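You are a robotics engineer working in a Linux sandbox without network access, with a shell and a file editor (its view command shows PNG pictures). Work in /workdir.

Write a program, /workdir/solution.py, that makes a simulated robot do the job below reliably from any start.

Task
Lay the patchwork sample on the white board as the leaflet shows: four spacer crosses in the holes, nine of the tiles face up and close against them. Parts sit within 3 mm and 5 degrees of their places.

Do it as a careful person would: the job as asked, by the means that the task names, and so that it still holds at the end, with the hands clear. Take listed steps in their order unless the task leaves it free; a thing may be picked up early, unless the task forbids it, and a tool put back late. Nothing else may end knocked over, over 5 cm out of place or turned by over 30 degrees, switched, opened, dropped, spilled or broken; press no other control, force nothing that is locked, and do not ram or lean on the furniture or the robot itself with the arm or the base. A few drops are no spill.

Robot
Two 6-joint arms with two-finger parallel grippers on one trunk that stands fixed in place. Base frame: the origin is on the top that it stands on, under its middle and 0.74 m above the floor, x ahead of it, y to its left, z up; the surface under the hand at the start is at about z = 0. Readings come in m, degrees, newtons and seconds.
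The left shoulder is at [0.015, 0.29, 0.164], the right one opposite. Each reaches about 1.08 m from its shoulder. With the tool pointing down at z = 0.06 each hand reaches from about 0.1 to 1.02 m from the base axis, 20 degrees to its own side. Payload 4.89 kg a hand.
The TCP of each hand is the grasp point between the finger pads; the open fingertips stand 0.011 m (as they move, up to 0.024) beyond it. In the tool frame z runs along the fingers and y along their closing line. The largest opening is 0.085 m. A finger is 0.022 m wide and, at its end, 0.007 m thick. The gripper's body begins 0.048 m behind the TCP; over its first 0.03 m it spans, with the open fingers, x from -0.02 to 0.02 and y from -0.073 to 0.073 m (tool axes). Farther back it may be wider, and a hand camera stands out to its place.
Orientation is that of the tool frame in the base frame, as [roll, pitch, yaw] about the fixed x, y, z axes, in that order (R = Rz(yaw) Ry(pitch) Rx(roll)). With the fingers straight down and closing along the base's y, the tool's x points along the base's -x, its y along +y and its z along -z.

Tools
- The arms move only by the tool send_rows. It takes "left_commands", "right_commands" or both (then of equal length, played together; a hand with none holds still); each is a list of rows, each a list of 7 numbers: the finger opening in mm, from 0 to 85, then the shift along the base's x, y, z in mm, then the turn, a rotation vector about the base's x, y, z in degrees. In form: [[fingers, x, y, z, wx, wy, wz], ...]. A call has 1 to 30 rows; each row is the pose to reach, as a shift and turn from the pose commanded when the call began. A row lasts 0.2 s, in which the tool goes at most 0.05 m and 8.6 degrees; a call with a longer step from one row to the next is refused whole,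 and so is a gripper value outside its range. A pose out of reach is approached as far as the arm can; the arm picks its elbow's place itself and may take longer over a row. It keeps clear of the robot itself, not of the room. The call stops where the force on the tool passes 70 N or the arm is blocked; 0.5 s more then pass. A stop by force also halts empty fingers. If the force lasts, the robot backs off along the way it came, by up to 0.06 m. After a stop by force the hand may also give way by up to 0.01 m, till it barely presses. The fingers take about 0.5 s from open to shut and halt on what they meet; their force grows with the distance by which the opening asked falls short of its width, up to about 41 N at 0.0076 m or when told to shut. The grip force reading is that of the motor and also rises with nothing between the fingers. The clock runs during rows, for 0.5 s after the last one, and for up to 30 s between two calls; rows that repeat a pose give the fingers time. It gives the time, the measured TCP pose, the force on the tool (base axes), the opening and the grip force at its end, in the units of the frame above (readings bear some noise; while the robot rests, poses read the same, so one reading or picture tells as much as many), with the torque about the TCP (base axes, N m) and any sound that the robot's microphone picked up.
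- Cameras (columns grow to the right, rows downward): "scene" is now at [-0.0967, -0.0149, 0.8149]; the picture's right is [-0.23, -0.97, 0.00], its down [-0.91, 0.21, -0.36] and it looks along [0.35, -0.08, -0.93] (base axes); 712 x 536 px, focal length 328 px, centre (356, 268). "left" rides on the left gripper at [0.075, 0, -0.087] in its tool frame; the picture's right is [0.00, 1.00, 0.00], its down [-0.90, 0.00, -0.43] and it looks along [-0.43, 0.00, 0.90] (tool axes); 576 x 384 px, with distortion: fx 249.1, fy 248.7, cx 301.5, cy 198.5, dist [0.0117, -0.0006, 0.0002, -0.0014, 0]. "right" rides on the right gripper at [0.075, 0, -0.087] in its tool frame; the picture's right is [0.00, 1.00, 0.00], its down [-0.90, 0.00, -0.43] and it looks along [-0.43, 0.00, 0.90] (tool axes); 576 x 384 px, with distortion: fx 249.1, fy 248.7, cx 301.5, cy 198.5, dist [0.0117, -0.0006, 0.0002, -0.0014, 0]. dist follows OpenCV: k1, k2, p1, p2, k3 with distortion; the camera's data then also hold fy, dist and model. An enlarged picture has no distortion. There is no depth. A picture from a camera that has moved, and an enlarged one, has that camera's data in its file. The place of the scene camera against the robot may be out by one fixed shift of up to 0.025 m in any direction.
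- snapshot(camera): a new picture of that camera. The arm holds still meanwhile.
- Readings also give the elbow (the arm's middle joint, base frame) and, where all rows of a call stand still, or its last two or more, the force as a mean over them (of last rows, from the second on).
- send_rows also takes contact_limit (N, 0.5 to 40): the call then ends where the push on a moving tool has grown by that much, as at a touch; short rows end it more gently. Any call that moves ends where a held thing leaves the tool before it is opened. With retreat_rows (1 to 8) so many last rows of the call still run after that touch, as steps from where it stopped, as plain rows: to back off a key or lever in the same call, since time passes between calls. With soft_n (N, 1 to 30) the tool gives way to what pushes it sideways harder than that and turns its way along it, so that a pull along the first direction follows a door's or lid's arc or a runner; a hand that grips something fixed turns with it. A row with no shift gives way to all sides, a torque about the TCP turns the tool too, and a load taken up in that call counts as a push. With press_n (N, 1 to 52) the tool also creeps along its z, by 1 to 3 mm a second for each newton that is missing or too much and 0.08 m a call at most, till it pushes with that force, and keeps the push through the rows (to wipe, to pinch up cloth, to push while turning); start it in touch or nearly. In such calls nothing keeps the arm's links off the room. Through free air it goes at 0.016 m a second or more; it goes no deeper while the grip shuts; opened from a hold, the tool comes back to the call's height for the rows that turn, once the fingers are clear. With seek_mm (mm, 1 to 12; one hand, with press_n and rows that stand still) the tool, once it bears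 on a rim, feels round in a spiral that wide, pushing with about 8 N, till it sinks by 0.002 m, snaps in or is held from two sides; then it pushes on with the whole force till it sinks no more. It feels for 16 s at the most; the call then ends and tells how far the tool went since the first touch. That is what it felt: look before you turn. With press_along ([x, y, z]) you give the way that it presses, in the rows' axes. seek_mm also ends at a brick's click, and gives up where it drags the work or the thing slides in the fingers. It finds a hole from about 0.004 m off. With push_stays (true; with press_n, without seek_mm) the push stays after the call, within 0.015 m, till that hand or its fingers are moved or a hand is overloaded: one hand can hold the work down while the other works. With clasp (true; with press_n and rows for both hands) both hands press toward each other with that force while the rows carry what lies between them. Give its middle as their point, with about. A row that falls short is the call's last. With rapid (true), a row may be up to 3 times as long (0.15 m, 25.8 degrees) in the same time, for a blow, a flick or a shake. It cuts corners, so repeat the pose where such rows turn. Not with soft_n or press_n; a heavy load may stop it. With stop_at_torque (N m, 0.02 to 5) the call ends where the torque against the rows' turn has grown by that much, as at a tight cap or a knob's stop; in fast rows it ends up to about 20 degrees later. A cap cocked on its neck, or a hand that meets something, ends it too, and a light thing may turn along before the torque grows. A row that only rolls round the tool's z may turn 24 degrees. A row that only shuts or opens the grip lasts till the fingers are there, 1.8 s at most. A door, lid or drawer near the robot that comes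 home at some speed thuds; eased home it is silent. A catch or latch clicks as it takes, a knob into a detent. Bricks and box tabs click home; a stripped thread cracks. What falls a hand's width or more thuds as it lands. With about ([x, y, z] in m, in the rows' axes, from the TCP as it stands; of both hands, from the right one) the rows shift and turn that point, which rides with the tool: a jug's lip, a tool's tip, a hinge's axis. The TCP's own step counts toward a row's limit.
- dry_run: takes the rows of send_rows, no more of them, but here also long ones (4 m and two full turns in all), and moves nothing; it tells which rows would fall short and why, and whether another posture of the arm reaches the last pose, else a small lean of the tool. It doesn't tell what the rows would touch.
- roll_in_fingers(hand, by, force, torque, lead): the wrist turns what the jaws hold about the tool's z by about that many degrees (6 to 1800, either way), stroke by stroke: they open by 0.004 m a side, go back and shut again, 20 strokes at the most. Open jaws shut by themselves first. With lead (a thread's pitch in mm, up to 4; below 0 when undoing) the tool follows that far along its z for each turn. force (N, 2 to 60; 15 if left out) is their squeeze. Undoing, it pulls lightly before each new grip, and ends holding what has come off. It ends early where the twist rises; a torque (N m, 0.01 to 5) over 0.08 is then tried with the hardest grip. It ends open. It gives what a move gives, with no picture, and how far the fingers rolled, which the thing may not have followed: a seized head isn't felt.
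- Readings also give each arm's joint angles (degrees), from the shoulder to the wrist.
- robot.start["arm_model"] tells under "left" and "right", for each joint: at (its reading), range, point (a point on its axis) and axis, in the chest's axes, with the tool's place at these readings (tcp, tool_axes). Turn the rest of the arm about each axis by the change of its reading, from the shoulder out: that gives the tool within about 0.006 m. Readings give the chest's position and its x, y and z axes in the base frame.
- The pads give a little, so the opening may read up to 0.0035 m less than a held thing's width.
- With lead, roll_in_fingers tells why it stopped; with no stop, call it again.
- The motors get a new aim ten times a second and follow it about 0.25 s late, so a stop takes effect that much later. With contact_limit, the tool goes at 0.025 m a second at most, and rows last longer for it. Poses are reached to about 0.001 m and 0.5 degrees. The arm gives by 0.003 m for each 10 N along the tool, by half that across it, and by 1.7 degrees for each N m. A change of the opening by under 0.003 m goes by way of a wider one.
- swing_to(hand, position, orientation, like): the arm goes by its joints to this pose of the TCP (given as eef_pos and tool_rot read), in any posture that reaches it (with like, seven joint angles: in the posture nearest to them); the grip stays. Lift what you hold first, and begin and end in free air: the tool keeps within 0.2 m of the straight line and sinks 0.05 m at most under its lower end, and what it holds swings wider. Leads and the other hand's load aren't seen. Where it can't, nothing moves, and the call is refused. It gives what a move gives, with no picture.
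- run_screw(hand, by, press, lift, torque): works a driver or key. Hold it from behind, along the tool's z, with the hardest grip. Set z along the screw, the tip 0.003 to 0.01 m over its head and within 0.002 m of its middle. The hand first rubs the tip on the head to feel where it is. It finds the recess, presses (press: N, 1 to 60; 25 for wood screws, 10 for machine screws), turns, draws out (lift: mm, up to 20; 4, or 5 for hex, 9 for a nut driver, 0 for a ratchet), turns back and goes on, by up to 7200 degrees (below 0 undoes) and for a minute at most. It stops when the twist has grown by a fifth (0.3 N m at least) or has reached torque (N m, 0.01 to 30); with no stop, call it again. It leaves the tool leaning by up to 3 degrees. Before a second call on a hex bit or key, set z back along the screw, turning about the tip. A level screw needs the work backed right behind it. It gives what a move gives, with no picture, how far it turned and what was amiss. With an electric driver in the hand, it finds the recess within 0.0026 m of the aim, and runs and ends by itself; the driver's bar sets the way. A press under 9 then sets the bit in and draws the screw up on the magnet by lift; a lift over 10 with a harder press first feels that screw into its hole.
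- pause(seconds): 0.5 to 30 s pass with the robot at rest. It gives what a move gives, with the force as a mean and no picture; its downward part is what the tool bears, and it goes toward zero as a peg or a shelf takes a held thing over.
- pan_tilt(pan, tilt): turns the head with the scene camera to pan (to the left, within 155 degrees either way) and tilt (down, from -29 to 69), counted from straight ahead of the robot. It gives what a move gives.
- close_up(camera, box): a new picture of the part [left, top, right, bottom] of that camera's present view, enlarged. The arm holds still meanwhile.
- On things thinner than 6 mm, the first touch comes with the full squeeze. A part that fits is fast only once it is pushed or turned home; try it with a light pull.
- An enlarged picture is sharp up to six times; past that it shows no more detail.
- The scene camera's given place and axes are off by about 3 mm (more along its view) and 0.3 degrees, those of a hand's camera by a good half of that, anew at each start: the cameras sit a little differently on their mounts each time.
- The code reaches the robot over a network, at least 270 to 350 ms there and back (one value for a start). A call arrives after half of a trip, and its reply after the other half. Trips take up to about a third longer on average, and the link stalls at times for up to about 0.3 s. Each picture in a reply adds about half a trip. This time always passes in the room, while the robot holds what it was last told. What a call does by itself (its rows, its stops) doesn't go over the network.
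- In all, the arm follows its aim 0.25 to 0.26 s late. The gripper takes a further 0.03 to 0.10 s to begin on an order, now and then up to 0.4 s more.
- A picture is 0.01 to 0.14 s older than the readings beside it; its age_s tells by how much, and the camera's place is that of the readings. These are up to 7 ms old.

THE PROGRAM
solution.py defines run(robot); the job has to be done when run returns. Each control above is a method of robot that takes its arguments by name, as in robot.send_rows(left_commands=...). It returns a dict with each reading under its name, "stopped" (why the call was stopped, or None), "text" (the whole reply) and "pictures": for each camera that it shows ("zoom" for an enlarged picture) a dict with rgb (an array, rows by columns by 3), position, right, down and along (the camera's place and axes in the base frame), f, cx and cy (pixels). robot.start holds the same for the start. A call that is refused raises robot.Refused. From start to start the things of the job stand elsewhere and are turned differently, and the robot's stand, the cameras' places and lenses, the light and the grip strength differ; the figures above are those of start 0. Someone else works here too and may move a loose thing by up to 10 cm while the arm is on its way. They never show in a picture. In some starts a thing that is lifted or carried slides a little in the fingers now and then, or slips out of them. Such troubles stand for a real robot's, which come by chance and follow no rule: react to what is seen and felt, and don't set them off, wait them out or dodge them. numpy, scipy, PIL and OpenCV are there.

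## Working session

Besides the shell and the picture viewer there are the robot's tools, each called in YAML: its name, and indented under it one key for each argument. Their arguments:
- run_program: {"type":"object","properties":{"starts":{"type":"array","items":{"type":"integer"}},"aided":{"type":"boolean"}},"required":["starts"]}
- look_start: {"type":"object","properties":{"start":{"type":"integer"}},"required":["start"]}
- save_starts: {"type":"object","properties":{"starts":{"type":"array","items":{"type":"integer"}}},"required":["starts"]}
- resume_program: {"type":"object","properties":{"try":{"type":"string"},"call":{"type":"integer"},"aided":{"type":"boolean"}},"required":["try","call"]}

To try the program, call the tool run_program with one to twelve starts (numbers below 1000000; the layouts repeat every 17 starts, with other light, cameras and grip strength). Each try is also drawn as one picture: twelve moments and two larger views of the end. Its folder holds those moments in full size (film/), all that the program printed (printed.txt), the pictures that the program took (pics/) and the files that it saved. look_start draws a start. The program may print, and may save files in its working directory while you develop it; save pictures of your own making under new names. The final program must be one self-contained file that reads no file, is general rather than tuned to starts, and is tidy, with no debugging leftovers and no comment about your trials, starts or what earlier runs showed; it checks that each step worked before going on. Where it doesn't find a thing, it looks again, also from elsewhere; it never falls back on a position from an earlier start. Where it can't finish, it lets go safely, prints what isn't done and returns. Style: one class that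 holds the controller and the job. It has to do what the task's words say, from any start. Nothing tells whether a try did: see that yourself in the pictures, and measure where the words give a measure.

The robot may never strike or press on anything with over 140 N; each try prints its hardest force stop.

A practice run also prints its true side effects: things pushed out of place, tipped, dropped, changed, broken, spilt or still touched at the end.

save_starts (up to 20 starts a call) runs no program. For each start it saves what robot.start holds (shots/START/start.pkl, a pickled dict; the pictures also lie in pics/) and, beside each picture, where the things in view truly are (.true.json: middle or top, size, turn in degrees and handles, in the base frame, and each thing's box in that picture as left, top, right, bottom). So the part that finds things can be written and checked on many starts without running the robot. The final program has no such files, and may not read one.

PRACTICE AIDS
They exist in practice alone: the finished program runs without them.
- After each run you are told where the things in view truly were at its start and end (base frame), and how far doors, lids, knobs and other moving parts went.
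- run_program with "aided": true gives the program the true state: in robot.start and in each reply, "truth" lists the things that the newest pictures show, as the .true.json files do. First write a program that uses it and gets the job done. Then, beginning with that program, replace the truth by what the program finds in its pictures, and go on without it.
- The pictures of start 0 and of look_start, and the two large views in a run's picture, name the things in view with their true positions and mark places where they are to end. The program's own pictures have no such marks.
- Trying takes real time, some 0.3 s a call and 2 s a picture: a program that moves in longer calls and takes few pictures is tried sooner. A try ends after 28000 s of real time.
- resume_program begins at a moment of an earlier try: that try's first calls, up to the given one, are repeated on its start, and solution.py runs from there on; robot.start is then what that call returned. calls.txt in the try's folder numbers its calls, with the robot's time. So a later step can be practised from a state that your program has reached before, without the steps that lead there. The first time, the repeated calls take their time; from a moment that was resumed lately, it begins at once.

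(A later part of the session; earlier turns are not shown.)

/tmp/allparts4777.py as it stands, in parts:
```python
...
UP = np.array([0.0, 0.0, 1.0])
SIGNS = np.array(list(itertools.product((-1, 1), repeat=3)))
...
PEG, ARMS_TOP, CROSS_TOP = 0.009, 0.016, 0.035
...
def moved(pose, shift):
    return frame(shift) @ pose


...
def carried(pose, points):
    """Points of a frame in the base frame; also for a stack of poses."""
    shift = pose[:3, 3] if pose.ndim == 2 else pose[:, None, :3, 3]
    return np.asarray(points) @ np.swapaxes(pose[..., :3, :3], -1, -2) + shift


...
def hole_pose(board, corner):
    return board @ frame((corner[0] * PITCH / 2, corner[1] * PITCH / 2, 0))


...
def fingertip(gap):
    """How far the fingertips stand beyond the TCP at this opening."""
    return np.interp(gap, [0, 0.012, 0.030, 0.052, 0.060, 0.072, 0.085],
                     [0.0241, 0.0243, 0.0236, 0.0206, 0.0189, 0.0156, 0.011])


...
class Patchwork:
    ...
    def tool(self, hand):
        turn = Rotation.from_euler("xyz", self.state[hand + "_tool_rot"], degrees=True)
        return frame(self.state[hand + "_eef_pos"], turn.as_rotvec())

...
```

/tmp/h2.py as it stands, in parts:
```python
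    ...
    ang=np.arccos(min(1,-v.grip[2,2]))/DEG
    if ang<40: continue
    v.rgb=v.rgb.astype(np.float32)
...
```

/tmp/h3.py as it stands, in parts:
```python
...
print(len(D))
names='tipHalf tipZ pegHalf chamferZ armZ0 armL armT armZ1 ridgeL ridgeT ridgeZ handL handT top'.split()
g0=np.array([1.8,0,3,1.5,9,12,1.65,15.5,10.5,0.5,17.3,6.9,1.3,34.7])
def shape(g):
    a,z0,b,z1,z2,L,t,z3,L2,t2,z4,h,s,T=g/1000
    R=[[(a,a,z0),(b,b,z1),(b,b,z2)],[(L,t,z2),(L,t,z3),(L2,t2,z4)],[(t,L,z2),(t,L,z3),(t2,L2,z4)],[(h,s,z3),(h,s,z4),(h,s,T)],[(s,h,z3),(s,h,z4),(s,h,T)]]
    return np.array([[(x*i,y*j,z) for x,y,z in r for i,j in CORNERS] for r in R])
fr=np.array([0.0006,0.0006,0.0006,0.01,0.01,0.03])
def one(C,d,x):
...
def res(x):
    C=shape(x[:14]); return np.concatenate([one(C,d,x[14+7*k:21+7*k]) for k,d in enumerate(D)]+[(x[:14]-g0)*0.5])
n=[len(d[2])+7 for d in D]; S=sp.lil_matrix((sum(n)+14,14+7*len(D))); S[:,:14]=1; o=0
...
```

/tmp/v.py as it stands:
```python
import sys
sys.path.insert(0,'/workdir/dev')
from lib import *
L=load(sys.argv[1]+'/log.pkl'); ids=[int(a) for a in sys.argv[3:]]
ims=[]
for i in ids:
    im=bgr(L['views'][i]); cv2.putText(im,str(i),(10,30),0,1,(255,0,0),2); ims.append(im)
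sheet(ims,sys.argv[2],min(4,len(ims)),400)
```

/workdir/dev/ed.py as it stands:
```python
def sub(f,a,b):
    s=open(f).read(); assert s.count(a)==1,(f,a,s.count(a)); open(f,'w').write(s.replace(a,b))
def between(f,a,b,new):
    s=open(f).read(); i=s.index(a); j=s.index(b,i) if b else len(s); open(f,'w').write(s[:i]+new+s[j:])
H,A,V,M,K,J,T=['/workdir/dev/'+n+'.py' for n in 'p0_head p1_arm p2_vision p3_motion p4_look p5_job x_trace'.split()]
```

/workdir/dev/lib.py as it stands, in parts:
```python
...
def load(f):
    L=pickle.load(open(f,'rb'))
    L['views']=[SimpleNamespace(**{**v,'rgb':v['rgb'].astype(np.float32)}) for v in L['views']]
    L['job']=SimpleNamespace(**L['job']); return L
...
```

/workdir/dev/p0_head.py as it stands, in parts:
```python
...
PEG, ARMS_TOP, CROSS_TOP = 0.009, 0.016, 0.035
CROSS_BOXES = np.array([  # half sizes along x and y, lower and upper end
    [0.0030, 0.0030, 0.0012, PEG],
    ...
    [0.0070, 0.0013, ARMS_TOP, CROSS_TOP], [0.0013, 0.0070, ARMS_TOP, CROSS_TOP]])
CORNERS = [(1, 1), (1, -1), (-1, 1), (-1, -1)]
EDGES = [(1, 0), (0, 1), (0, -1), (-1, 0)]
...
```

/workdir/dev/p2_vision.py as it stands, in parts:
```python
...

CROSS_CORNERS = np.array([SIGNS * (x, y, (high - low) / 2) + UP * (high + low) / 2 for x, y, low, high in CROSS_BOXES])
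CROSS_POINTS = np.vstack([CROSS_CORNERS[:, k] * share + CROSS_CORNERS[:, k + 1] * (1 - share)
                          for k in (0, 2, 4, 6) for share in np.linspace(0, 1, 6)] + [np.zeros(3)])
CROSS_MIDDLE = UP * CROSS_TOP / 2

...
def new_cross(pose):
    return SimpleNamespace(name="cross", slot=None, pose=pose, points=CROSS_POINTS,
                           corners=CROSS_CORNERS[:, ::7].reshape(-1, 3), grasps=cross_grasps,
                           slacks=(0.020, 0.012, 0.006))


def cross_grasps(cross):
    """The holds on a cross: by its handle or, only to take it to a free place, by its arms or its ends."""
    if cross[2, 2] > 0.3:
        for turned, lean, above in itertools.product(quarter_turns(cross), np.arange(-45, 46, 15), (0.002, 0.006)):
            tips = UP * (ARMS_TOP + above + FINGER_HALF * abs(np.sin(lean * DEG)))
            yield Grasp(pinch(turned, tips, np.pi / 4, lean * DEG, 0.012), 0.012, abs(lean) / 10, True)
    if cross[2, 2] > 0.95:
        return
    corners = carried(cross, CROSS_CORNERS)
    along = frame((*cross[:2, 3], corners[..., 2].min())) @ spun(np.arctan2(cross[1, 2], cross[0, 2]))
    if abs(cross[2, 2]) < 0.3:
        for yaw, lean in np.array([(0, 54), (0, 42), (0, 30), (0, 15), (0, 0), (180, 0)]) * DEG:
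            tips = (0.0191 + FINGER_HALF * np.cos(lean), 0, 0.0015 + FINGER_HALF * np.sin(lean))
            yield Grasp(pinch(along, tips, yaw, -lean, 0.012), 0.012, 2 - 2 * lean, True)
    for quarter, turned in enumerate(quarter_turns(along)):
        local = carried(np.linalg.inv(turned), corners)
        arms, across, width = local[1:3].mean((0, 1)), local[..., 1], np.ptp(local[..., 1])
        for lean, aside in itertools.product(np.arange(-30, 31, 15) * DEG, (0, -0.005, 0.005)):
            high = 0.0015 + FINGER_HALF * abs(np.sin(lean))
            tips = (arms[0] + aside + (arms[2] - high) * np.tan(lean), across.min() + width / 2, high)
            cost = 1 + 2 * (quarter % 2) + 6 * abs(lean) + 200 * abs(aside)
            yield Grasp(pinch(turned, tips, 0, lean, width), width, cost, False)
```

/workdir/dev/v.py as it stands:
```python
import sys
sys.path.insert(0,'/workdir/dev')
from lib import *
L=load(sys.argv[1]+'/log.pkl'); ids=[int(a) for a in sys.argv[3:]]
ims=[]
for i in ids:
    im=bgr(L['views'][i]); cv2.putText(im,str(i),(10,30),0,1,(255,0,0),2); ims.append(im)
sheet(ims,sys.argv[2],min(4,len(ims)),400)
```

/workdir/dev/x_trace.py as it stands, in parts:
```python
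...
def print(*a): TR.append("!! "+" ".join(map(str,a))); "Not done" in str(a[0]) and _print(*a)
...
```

```bash
cd /workdir; mkdir -p dev/bak015; cp dev/p[0-9]*.py dev/bak015/; cat > /tmp/e.py <<'E'
from ed import *
between(H,"CROSS_BOXES = np.array([","CORNERS = [",'''CROSS_SECTIONS = np.array([  # of the peg, the arms and the handle: half length, half thickness and height
    [(1.75, 1.75, 0), (2.95, 2.95, 1.1), (2.95, 2.95, 9)],
    [(11.95, 1.55, 9), (11.95, 1.55, 15.75), (10.9, 0.4, 16.75)],
    [(6.9, 1.2, 16), (6.9, 1.2, 25), (6.9, 1.2, 34.5)]]) / 1000
''')
between(V,"CROSS_CORNERS = np.array(","CROSS_MIDDLE = ",'''CROSS_EDGES = np.concatenate([CROSS_SECTIONS, CROSS_SECTIONS[1:, :, (1, 0, 2)]])[:, :, None] * SIGNS[1::2]
CROSS_CORNERS = CROSS_EDGES.reshape(5, 12, 3)
CROSS_POINTS = np.linspace(CROSS_EDGES[:, :2], CROSS_EDGES[:, 1:], 3).reshape(-1, 3)
''')
sub(V,"CROSS_CORNERS[:, ::7].reshape(-1, 3)","CROSS_CORNERS[:, ::11].reshape(-1, 3)")
sub(V,"local[1:3].mean((0, 1))","local[(1, 3), :8].mean((0, 1))")
E
cd dev; PYTHONPATH=. python3 /tmp/e.py; cd ..; sed -i 's/if ang<40: continue/if ang<40 and v.i%3: continue/' /tmp/h2.py; python3 /tmp/h2.py
```

```text
014_start0 | 33 | 0 | [ 0.2 -0.3  0.2] [-0.2 -0.9  0.1] 0.06 | [ 0.2 -0.3  0.2] [-0.2 -0.   0.1] 0.08
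014_start1 | 33 | 15 | [0.  0.2 0.2] [ 0.1 -0.3  0.2] 0.04 | [0.1 0.2 0.1] [ 0.1 -0.   0.2] 0.05
014_start1 | 45 | 47 | [-0.3 -0.2  0.4] [-0.4 -0.2  0.4] 0.09 | [-0.  -0.2 -0. ] [-0.4 -0.   0.3] 0.09
014_start14 | 33 | 0 | [-0.   0.2 -0. ] [ 0.4 -0.6 -0.4] 0.05 | [-0.   0.2  0. ] [ 0.4 -0.  -0.4] 0.07
014_start15 | 25 | 101 | [-0.7 -0.5  1. ] [-0.   0.6 -0.5] 0.06 | [-0.1 -0.5 -0. ] [-0.   0.  -0.5] 0.09
014_start15 | 29 | 47 | [ 0.7 -0.5 -0.1] [ 0.4 -1.5 -0.8] 0.04 | [ 0.5 -0.5  0.3] [ 0.4 -0.  -1. ] 0.09
014_start15 | 33 | 0 | [ 0.1 -0.5  0.2] [-0.8 -0.5  0.6] 0.05 | [ 0.2 -0.4  0.1] [-0.8 -0.   0.5] 0.06
014_start16 | 33 | 0 | [-0.  -0.2  0.3] [-0.1 -1.3  0.1] 0.07 | [ 0.2 -0.2  0.1] [-0.1 -0.   0.1] 0.11
014_start16 | 37 | 75 | [-0.3  0.1  0.2] [ 0.1  1.5 -1. ] 0.04 | [-0.2  0.1 -0. ] [ 0.1  0.  -1. ] 0.06
014_start16 | 41 | 51 | [-0.2  0.   0.8] [-0.1  1.9  2.4] 0.07 | [0.2 0.  0.1] [-0.2  0.   2.4] 0.09
014_start2 | 33 | 0 | [-0.1 -0.2  0.5] [-0.1 -0.7  0.1] 0.07 | [ 0.2 -0.2  0.1] [-0.1 -0.   0.1] 0.10
014_start4 | 33 | 0 | [0.1 0.1 0.4] [ 0.3 -1.3  0. ] 0.09 | [0.3 0.1 0.2] [ 0.3 -0.   0. ] 0.13
014_start5 | 48 | 0 | [ 0.1  0.1 -0. ] [ 0.3 -0.9 -0.3] 0.05 | [0.1 0.1 0.1] [ 0.3 -0.  -0.3] 0.07
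014_start9 | 25 | 75 | [-0.3 -0.3 -0. ] [0.1 1.9 0.5] 0.03 | [-0.2 -0.3 -0.1] [0.1 0.  0.4] 0.06
014_start9 | 29 | 51 | [ 0.4 -0.1 -0.6] [ 0.   1.6 -0.3] 0.06 | [ 0.1 -0.1 -0. ] [ 0.   0.  -0.3] 0.08
014_start9 | 33 | 0 | [-0.3  0.3 -0. ] [ 0.9 -0.7 -0.5] 0.10 | [-0.2  0.3 -0.1] [ 0.9 -0.  -0.5] 0.12
015_start10 | 30 | 0 | [-0.1  0.2  0. ] [-0.3 -0.5  0.3] 0.06 | [-0.   0.2 -0. ] [-0.3 -0.   0.3] 0.07
015_start13 | 39 | 0 | [0.1 0.2 0.2] [ 0.1 -1.1 -0.1] 0.07 | [0.2 0.2 0.1] [ 0.1 -0.  -0.1] 0.10
015_start13 | 60 | 47 | [ 3.3 -1.4 -3.5] [ -0.5 -12.9   3. ] 3.71 | [ 0.1 -0.7  0. ] [ 0.1 -0.  -0. ] 4.31
015_start13 | 70 | 47 | [0.  0.4 0.8] [-0.6 -0.6  0.6] 0.13 | [0.3 0.4 0.2] [-0.6 -0.   0.4] 0.13
015_start13 | 77 | 47 | [0.3 0.1 0.1] [-0.5 -0.  -0.2] 0.10 | [0.3 0.1 0.2] [-0.5  0.  -0.2] 0.10
015_start17 | 37 | 59 | [ 0.1  0.3 -0.1] [-0.3 -0.   0.1] 0.05 | [0.  0.3 0. ] [-0.3 -0.   0.1] 0.06
015_start17 | 57 | 47 | [ 0.5 -0.1 -0.7] [-0.1 -0.4  0.2] 0.03 | [ 0.  -0.1 -0. ] [-0.1 -0.   0.1] 0.06
015_start18 | 33 | 0 | [-0.1 -0.2  0.1] [-0.6 -0.6  0.6] 0.08 | [ 0.  -0.2  0. ] [-0.6 -0.   0.6] 0.10
015_start18 | 42 | 0 | [ 0.4 -0.2  0.1] [-0.2 -1.2  0.2] 0.05 | [ 0.3 -0.1  0.2] [-0.2 -0.   0.1] 0.09
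015_start18 | 57 | 59 | [ 0.5 -0.7 -1. ] [ 0.9  0.3 -0.2] 4.19 | [-0.  -0.6 -0.1] [ 0.9  0.  -0.3] 4.23
015_start18 | 74 | 47 | [-0.1 -0.2  0.3] [-0.3  0.   0.5] 0.04 | [ 0.1 -0.2  0.1] [-0.3  0.   0.4] 0.05
015_start18 | 80 | 59 | [-0.2 -0.3  0.5] [ 0.2 -0.2 -0.2] 0.06 | [ 0.1 -0.3  0.1] [ 0.2 -0.  -0.3] 0.06
015_start18 | 92 | 59 | [-0.3 -0.3  0.4] [ 0.2 -0.  -0.1] 0.05 | [-0.1 -0.3 -0. ] [ 0.2 -0.  -0.2] 0.06
015_start19 | 37 | 59 | [ 0.5 -0.4 -0.1] [ 0.4 -0.2  0. ] 0.03 | [ 0.3 -0.4  0.2] [ 0.4 -0.  -0.1] 0.04
015_start19 | 48 | 47 | [ 0.4  0.7 -0.4] [-0.3 -0.2 -0.2] 0.04 | [0.1 0.6 0.1] [-0.3 -0.  -0.1] 0.05
015_start19 | 66 | 51 | [ 0.6 -0.2 -0.3] [ 0.1  1.5 -0.7] 0.07 | [ 0.3 -0.2  0.1] [ 0.1  0.  -0.7] 0.09
015_start20 | 25 | 59 | [ 0.4 -1.7 -0.4] [ 0.5 -1.1 -2. ] 0.05 | [ 0.1 -1.7  0.1] [ 0.4 -0.  -2.2] 0.08
015_start20 | 36 | 59 | [-0.   0.2 -0.2] [-0.2  0.3 -0.2] 0.04 | [-0.1  0.2 -0.1] [-0.2  0.  -0.1] 0.04
015_start20 | 56 | 59 | [0.4 0.5 0.8] [ 0.4 -1.3 -1. ] 0.06 | [0.6 0.4 0.4] [ 0.4 -0.1 -0.7] 0.10
015_start20 | 60 | 59 | [-0.1  0.4  0.2] [-0.3  0.1 -0.4] 0.07 | [-0.   0.4 -0. ] [-0.3  0.  -0.4] 0.07
015_start20 | 71 | 59 | [-0.2 -0.  -0.1] [0.  0.5 0.2] 0.04 | [-0.2 -0.  -0.1] [0.  0.  0.2] 0.04
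015_start20 | 81 | 0 | [-0.1 -0.3  0.4] [ 0.  -0.8 -0.1] 0.09 | [ 0.2 -0.3  0.1] [ 0.  -0.  -0.2] 0.12
015_start20 | 90 | 47 | [ 0.2 -0.3  0.1] [ 0.8 -0.4 -0.5] 0.08 | [ 0.1 -0.3  0.1] [ 0.8 -0.  -0.6] 0.09
015_start25 | 39 | 0 | [0.2 0.4 0. ] [ 0.2 -0.8 -0.2] 0.05 | [0.2 0.4 0.1] [ 0.2 -0.  -0.2] 0.08
015_start25 | 54 | 47 | [ 0.8  0.5 -0.1] [ 0.6 -0.1  0.2] 0.05 | [0.6 0.5 0.3] [ 0.6 -0.   0.3] 0.07
015_start25 | 65 | 59 | [ 0.3 -0.5 -0.1] [ 0.6 -0.3 -0.1] 0.06 | [ 0.2 -0.5  0.1] [ 0.5 -0.  -0.2] 0.07
015_start25 | 70 | 47 | [-0.5 -0.9  0.8] [-0.6  0.2  0.5] 0.08 | [ 0.  -0.8  0. ] [-0.6  0.   0.3] 0.09
015_start25 | 77 | 47 | [ 0.2 -0.4  0.6] [-0.   0.6  0.1] 0.07 | [ 0.3 -0.4  0.2] [-0.  0.  0.] 0.08
015_start26 | 25 | 75 | [0.3 0.2 0.5] [-0.2  1.2 -0.1] 0.04 | [0.4 0.2 0.3] [-0.2  0.  -0.1] 0.05
015_start26 | 30 | 50 | [ 0.7 -0.3  0.1] [-0.   1.6 -0.2] 0.07 | [ 0.6 -0.3  0.3] [-0.   0.  -0.2] 0.08
015_start26 | 54 | 0 | [ 0.2 -0.4  0.3] [ 0.1 -1.2  0.2] 0.06 | [ 0.3 -0.4  0.2] [ 0.1 -0.   0.2] 0.11
015_start26 | 59 | 51 | [ 1.1 -0.4 -1.8] [0.  2.1 1.2] 2.58 | [ 0.1 -0.4 -0. ] [0.1 0.  1. ] 2.67
015_start29 | 27 | 50 | [ 0.3  0.1 -0.1] [ 0.1  0.8 -1.9] 0.09 | [0.2 0.1 0.1] [ 0.1  0.  -1.9] 0.09
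015_start29 | 36 | 0 | [-0.3 -0.3 -1.4] [-0.  -0.8  0.2] 0.04 | [-0.7 -0.3 -0.5] [-0.   0.   0.2] 0.10
015_start29 | 47 | 51 | [ 0.7  0.2 -0.2] [-0.   0.5 -0.8] 0.07 | [0.4 0.2 0.2] [-0.   0.  -0.8] 0.09
015_start29 | 63 | 59 | [ 0.1 -0.1 -0. ] [ 0.   0.1 -0.1] 0.06 | [ 0.1 -0.1  0. ] [ 0.   0.  -0.1] 0.06
015_start32 | 27 | 47 | [ 0.1 -0.1 -0.6] [ 0.1 -0.2 -0.3] 0.03 | [-0.1 -0.1 -0.1] [ 0.1 -0.  -0.3] 0.04
015_start32 | 36 | 0 | [0.  0.4 0.1] [ 0.8 -1.2 -0.7] 0.21 | [0.1 0.4 0.1] [ 0.8 -0.  -0.5] 0.23
015_start32 | 54 | 59 | [ 0.5  0.5 -1. ] [-0.4 -0.7  0.1] 0.05 | [ 0.   0.5 -0. ] [-0.3 -0.   0.2] 0.07
015_start32 | 64 | 47 | [ 0.2 -0.2 -0.7] [ 0.  -0.4  0.3] 0.04 | [-0.1 -0.2 -0.1] [ 0.  -0.   0.2] 0.05
015_start32 | 78 | 15 | [-0.1 -0.1  0.2] [ 0.1 -0.4  0.1] 0.04 | [ 0.1 -0.1  0. ] [ 0.1 -0.   0.2] 0.04
015_start6 | 30 | 0 | [0.1 0.2 0.3] [ 0.1 -0.7  0.1] 0.05 | [0.2 0.2 0.2] [ 0.1 -0.   0.1] 0.07
015_start6 | 49 | 60 | [-0.1  0.2  0.4] [-0.2 -0.1  0.5] 0.06 | [0.  0.2 0.1] [-0.2 -0.   0.5] 0.06
015_start6 | 53 | 48 | [0.2 0.7 0.5] [-0.8 -0.4  0. ] 0.12 | [0.3 0.7 0.2] [-0.7 -0.   0.2] 0.12
015_start7 | 33 | 0 | [ 0.2  0.4 -0.1] [ 0.6 -0.8 -0.3] 0.06 | [0.2 0.4 0.1] [ 0.6 -0.  -0.3] 0.08
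015_start7 | 48 | 63 | [ 0.1  0.1 -0. ] [-0.  -1.1  0.5] 0.03 | [0.  0.1 0. ] [-0.  -0.   0.5] 0.04
015_start7 | 58 | 63 | [0.3 0.  0.1] [ 0.1 -1.8  0.5] 0.05 | [0.3 0.  0.1] [ 0.1 -0.   0.5] 0.06
015_start7 | 62 | 51 | [ 0.2 -0.3 -0.1] [ 0.   2.2 -0.3] 0.07 | [ 0.1 -0.3  0. ] [ 0.   0.  -0.3] 0.07
015_start7 | 72 | 47 | [-0.3 -0.4  1.7] [-0.3 -2.   2.6] 1.67 | [ 0.4 -0.3  0.3] [-0.3 -0.   2.1] 1.70
```

```bash
cd /workdir; python3 - <<'E'
s=open('/tmp/h3.py').read()
s=s.replace("handL handT top'","handL handT top handZ topL topT'").replace("6.9,1.3,34.7])","6.9,1.3,34.7,33.5,6.3,0.7])").replace("h,s,T=g","h,s,T,z5,h2,s2=g").replace("(h,s,z4),(h,s,T)","(h,s,z5),(h2,s2,T)").replace("(s,h,z4),(s,h,T)","(s,h,z5),(s2,h2,T)")
s=s.replace(":14]",":17]").replace("14+7*k:21+7*k","17+7*k:24+7*k").replace("+14,14+","+17,17+").replace("[14:]","[17:]").replace("0.0006,0.01,0.01,0.03","0.0006,0.01,0.004,0.03").replace("(x[:17]-g0)*0.5","(x[:17]-g0)*2")
open('/tmp/h4.py','w').write(s)
E
OMP_NUM_THREADS=1 python3 /tmp/h4.py
```

```text
116
{'tipHalf': 1.73, 'tipZ': -0.06, 'pegHalf': 2.93, 'chamferZ': 1.13, 'armZ0': 8.92, 'armL': 11.93, 'armT': 1.54, 'armZ1': 15.74, 'ridgeL': 10.85, 'ridgeT': 0.42, 'ridgeZ': 16.77, 'handL': 6.87, 'handT': 1.11, 'top': 34.53, 'handZ': 33.69, 'topL': 6.42, 'topT': 0.44} 265.94504062818464
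[-0.0347 -0.0214 -0.0348  0.0385 -0.0021 -0.0597  0.0001] [0.2514 0.3373 0.2132 0.3481 0.0385 0.495  0.057 ]
```

```bash
cd /workdir; cat > /tmp/e.py <<'E'
from ed import *
sub(H,"(6.9, 1.2, 16), (6.9, 1.2, 25), (6.9, 1.2, 34.5)","(6.9, 1.15, 16), (6.9, 1.15, 33.7), (6.4, 0.45, 34.55)")
sub(V,"CROSS_EDGES[:, 1:], 3)","CROSS_EDGES[:, 1:], 4)")
E
cd dev; PYTHONPATH=. python3 /tmp/e.py; cd ..; python3 - <<'E'
import sys
sys.path.insert(0,'/workdir/dev')
from lib import *
L=load('runs/015_start25/log.pkl'); V=L['views']; B=L['job'].board
v=V[70]; t=v.tool.copy()
c=t@np.linalg.inv(v.grip); t=moved(t,UP*(0.0306-c[2,3]))
seat=moved(hole_pose(B,(-1,1)),-UP*PEG)
P=carried(np.linalg.inv(t),carried(seat,CROSS_CORNERS[3:,8:].reshape(-1,3)))
print('handle top of near-left cross in tool frame (mm)\n',np.round(P*1000,1), fingertip(0.012))
print(np.round(carried(np.linalg.inv(V[74].tool),np.array([.389,-.095,.03]))*1000))
print(V[74].tool[:3,3],V[74].tool[:3,2])
E
ls runs/015_start25/pics | sed -n 68,76p
```

```text
handle top of near-left cross in tool frame (mm)
 [[-16.5   5.5   6.5]
 [-24.5 -11.7  -4.3]
 [-16.2   5.    7. ]
 [-24.2 -12.2  -3.8]
 [ -3.9   1.9  -6.2]
 [ -8.6  -8.2 -12.6]
 [ -3.4   1.3  -5.7]
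 [ -8.1  -8.7 -12. ]] 0.0243
[75. -6. 19.]
[ 0.3675 -0.114   0.1019] [-0.6567 -0.4787 -0.5827]
128_zoom.png
131_zoom.json
131_zoom.png
140_zoom.json
140_zoom.png
141_zoom.json
141_zoom.png
142_zoom.json
142_zoom.png
```

```bash
cd /workdir; grep -B3 -A2 'fell short' runs/015_start29/trace.txt | cut -c1-220; echo; grep -B7 'not where it was\|does not sit' runs/015_start32/trace.txt | cut -c1-200; echo; grep -B5 'not where it was' runs/015_start7/trace.txt | cut -c1-200;  echo; grep -B4 -A2 'does not sit' runs/015_start26/trace.txt | cut -c1-200; echo;  grep -B5 -A1 'does not sit' runs/015_start20/trace.txt | cut -c1-200
```

```text
 747.0 #326 plan cross at [334.5, -3.5, 22.6] left park 55 lean 42.0 w 12 open 32 free -3.8 cost 29.5 goal [28.0, 28.0, -9.0] cpu 2.6
 747.0 #326 plan cross at [334.5, -3.5, 22.6] left park 55 lean 42.0 w 12 open 32 free -3.8 cost 29.5 goal [28.0, 28.0, -9.0] cpu 3.0
 771.7 #328 send NOT REACHED left {} None off [-0.4, 1.8, -6.3] [-0.2, 0.1, 0.0] force [-0.9, 0.2, 0.2]
!! Trouble with the far left cross: the left arm did not get through: it fell short.
 777.8 #337 survey tiles 9 crosses [([291.8, 27.9, 26.5], (0.0)), ([291.6, -27.5, 26.5], (0.0)), ([348.4, -28.0, 26.5], (0.0)), ([321.5, -14.6, 19.2], (78.7))] misfits [] cpu 10.3
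 777.8 #337 plan cross at [334.5, -3.5, 22.6] left park 55 lean 42.0 w 12 open 32 free -3.8 cost 32.4 goal [28.0, 28.0, -9.0] cpu 2.3
 777.8 #337 plan cross at [334.5, -3.5, 22.6] left park 55 lean 42.0 w 12 open 32 free -3.8 cost 32.4 goal [28.0, 28.0, -9.0] cpu 2.2
 800.5 #338 send NOT REACHED left {} None off [3.2, -1.8, 3.7] [0.2, -0.2, 0.1] force [0.2, -0.6, 0.6]
!! Trouble with the far left cross: the left arm did not get through: it fell short.
 806.4 #347 survey tiles 9 crosses [([291.8, 27.9, 26.5], (0.0)), ([291.6, -27.5, 26.5], (0.0)), ([348.4, -28.0, 26.5], (0.0)), ([321.5, -14.6, 19.2], (78.7))] misfits [] cpu 9.7
 806.4 #347 plan cross at [334.5, -3.5, 22.6] left park 55 lean 42.0 w 12 open 32 free -3.8 cost 35.5 goal [28.0, 28.0, -9.0] cpu 2.6

 573.2 #220 lower True off [2.4, -1.7, -0.9] [1.2, 0.9, -2.6]
 579.7 #224 see v66 cross [263.6, -136.8, 33.1] tilt 57.1 change [21.6, -8.9, 24.1] [22.3, 52.7, -9.4]
 579.7 #224 plan cross at [263.6, -136.8, 33.1] right park 55 lean 57.1 w 12 open 24 free 5.4 cost 4.7 goal [-28.0, -28.0, -9.0] cpu 2.4
 595.6 #228 see v67 cross [281.8, -159.4, 34.7] tilt 63.6 change [18.2, -22.6, 1.6] [1.4, 6.4, 26.7]
 595.6 #228 plan cross at [281.8, -159.4, 34.7] right park 55 lean 38.6 w 12 open 32 free 9.7 cost 7.2 goal [-28.0, -28.0, -9.0] cpu 2.2
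 607.6 #231 see v68 cross [284.1, -143.8, 40.6] tilt 78.7 change [2.2, 15.7, 5.9] [-62.3, -65.5, 119.0]
 607.6 #231 plan cross at [284.1, -143.8, 40.6] right park 55 lean 42.0 w 12 open 32 free 6.7 cost 1.4 goal [-28.0, -28.0, -9.0] cpu 1.5
!! Trouble with the far left cross: the cross is not where it was.
--
 706.3 #273 lower True off [0.1, 0.1, -0.6] [-0.1, -0.2, -0.1]
 712.4 #277 see v80 cross [276.0, -147.6, 40.6] tilt 78.7 change [-22.0, -19.7, 31.6] [-69.3, 73.9, -2.6]
 712.4 #277 plan cross at [276.0, -147.6, 40.6] right park 55 lean 54.0 w 12 open 32 free 6.2 cost 0.9 goal [28.0, -28.0, -9.0] cpu 1.4
 725.4 #281 see v81 cross [272.0, -141.5, 43.7] tilt 75.3 change [-4.0, 6.1, 3.1] [-36.1, -25.1, 5.6]
 725.4 #281 plan cross at [272.0, -141.5, 43.7] right park 55 lean 54.0 w 12 open 32 free 6.2 cost 0.9 goal [28.0, 28.0, -9.0] cpu 1.5
 734.9 #284 see v82 cross [271.7, -141.6, 43.7] tilt 75.3 change [-0.3, -0.1, 0.0] [0.0, -0.0, 0.5]
 745.6 #287 settle [0.2, 0.3, 0.2] [-0.2, 0.0, 0.1]
!! Trouble with the far left cross: the cross does not sit in the fingers as expected.

1269.0 #610 push far right tile axis 0 -> [-0.1, 1.7, 0.0] 0.2
1282.2 #615 settle [0.2, -0.1, 0.2] [-0.0, -0.2, 0.1]
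1296.6 #625 see v145 far right tile [375.7, -55.0, 28.0] tilt 0.0 change [-0.0, 1.0, 0.0] [0.0, 0.0, 0.4]
1296.6 #625 push far right tile axis 1 -> [-0.1, -1.0, 0.0] 0.2
1296.6 #625 plan near left tile at [239.6, -280.9, 10.0] right park 55 lean 10.0 w 52 open 64 free 17.3 cost 1.6 goal [-72.0, 57.0, 10.0] cpu 0.8
!! Trouble with the near left tile: the near left tile is not where it was.

1111.6 #537 plan near left tile at [279.8, -255.6, 10.0] right park 55 lean 0.0 w 52 open 64 free 17.4 cost 0.7 goal [-72.0, 57.0, 10.0] cpu 0.7
1117.0 #540 see v110 near left tile [279.0, -254.9, 10.0] tilt 0.0 change [-0.8, 0.7, 0.0] [0.0, 0.0, 0.0]
1124.5 #543 settle [-0.2, 0.3, -0.1] [-0.0, -0.1, -0.1]
1131.1 #547 held v111 [0.2, -0.2, 0.0] [-0.3, -0.9, -0.1] gap 0.0519 F [-0.23, -0.24, -0.58]
!! Trouble with the near left tile: the near left tile does not sit in the fingers as expected.
1142.2 #552 send NOT REACHED right {} stopped in row 10 (right hand): the held thing left the tool; the commanded pose is now the measured one off [-13.9, 166.7, 1.2] [0.5, -0.0, 12.5] force [-0.3, 0.
1152.1 #563 survey tiles 9 crosses [([292.2, 22.1, 26.5], (0.0)), ([348.0, 78.1, 26.5], (0.0)), ([348.4, 22.3, 26.5], (0.0)), ([292.3, 77.7, 26.5], (0.0))] misfits [((0, 0), [0.4, 0.1, 0.0], (0.3)), (

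 301.9 #129 plan cross at [368.0, -262.7, 12.6] left park 55 lean 42.0 w 12 open 32 free 6.7 cost 6.9 goal [-28.0, 28.0, -9.0] cpu 1.9
 301.9 #129 plan cross at [419.0, -326.8, 9.0] right park 55 lean 0.0 w 12 open 32 free 14.0 cost 1.5 goal [-28.0, -28.0, -9.0] cpu 1.5
 301.9 #129 plan cross at [364.7, -226.5, 12.6] right park 55 lean 54.0 w 12 open 32 free 3.9 cost 4.8 goal [-28.0, -28.0, -9.0] cpu 2.2
 337.2 #134 see v46 cross [364.9, -226.8, 12.6] tilt 78.7 change [0.2, -0.2, -0.0] [-0.0, -0.0, 0.3]
 349.1 #137 settle [0.4, -0.2, -0.2] [-0.1, 0.0, -0.4]
!! Trouble with the far left cross: the cross does not sit in the fingers as expected.
 375.3 #155 survey tiles 9 crosses [([348.7, -219.7, 9.2], (78.7)), ([485.8, -233.5, 17.5], (0.0)), ([352.1, -269.0, 9.2], (78.7)), ([419.0, -326.8, 26.5], (0.0))] misfits [] cpu 13.4
```

```bash
cd /workdir; grep -n 'NOT REACHED' runs/01[45]*/trace.txt | grep -v 'left the tool\|contact_limit' | cut -c1-200; awk '{t=$1+0} (t>500 && t<580)' runs/015_start32/trace.txt | cut -c1-200; python3 dev/v.py runs/015_start32 /tmp/b1.png 63 64 65 66 67 68 69 80 81 82 83 76; python3 dev/v.py runs/015_start26 /tmp/b2.png 111 112;  python3 dev/v.py runs/015_start20 /tmp/b3.png 46 47; python3 -c "
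import cv2,numpy as np
a,b,c=[cv2.imread(f'/tmp/b{i}.png') for i in (1,2,3)]
cv2.imwrite('/tmp/a.png',np.vstack([a,np.hstack([b,c])]))"
```

```text
runs/015_start29/trace.txt:98: 771.7 #328 send NOT REACHED left {} None off [-0.4, 1.8, -6.3] [-0.2, 0.1, 0.0] force [-0.9, 0.2, 0.2]
runs/015_start29/trace.txt:103: 800.5 #338 send NOT REACHED left {} None off [3.2, -1.8, 3.7] [0.2, -0.2, 0.1] force [0.2, -0.6, 0.6]
 511.2 #197 settle [-0.2, -0.5, 0.0] [0.0, -0.2, -0.1]
 518.6 #201 held v64 [1.1, -0.1, -1.3] [0.0, 2.2, 0.3] gap 0.0116 F [0.04, -0.23, 0.17]
 529.4 #205 held v65 [-0.1, 0.0, 0.2] [-0.1, 0.2, -0.5] gap 0.0116 F [-0.04, -0.01, -0.08]
 535.9 #208 settle [-0.5, -0.3, -0.3] [0.1, 0.1, -0.1]
 554.2 #219 creep F6 n8  went 0.6 at [257.8, -143.5, 58.3] force [1.99, -2.31, 5.65] 
 573.2 #220 creep F8 n4 {'seek_mm': 4} went 9.2 at [259.4, -145.8, 49.1] force [0.22, -0.36, 6.87] 
 573.2 #220 lower True off [2.4, -1.7, -0.9] [1.2, 0.9, -2.6]
 579.7 #224 see v66 cross [263.6, -136.8, 33.1] tilt 57.1 change [21.6, -8.9, 24.1] [22.3, 52.7, -9.4]
 579.7 #224 plan cross at [263.6, -136.8, 33.1] right park 55 lean 57.1 w 12 open 24 free 5.4 cost 4.7 goal [-28.0, -28.0, -9.0] cpu 2.4
```

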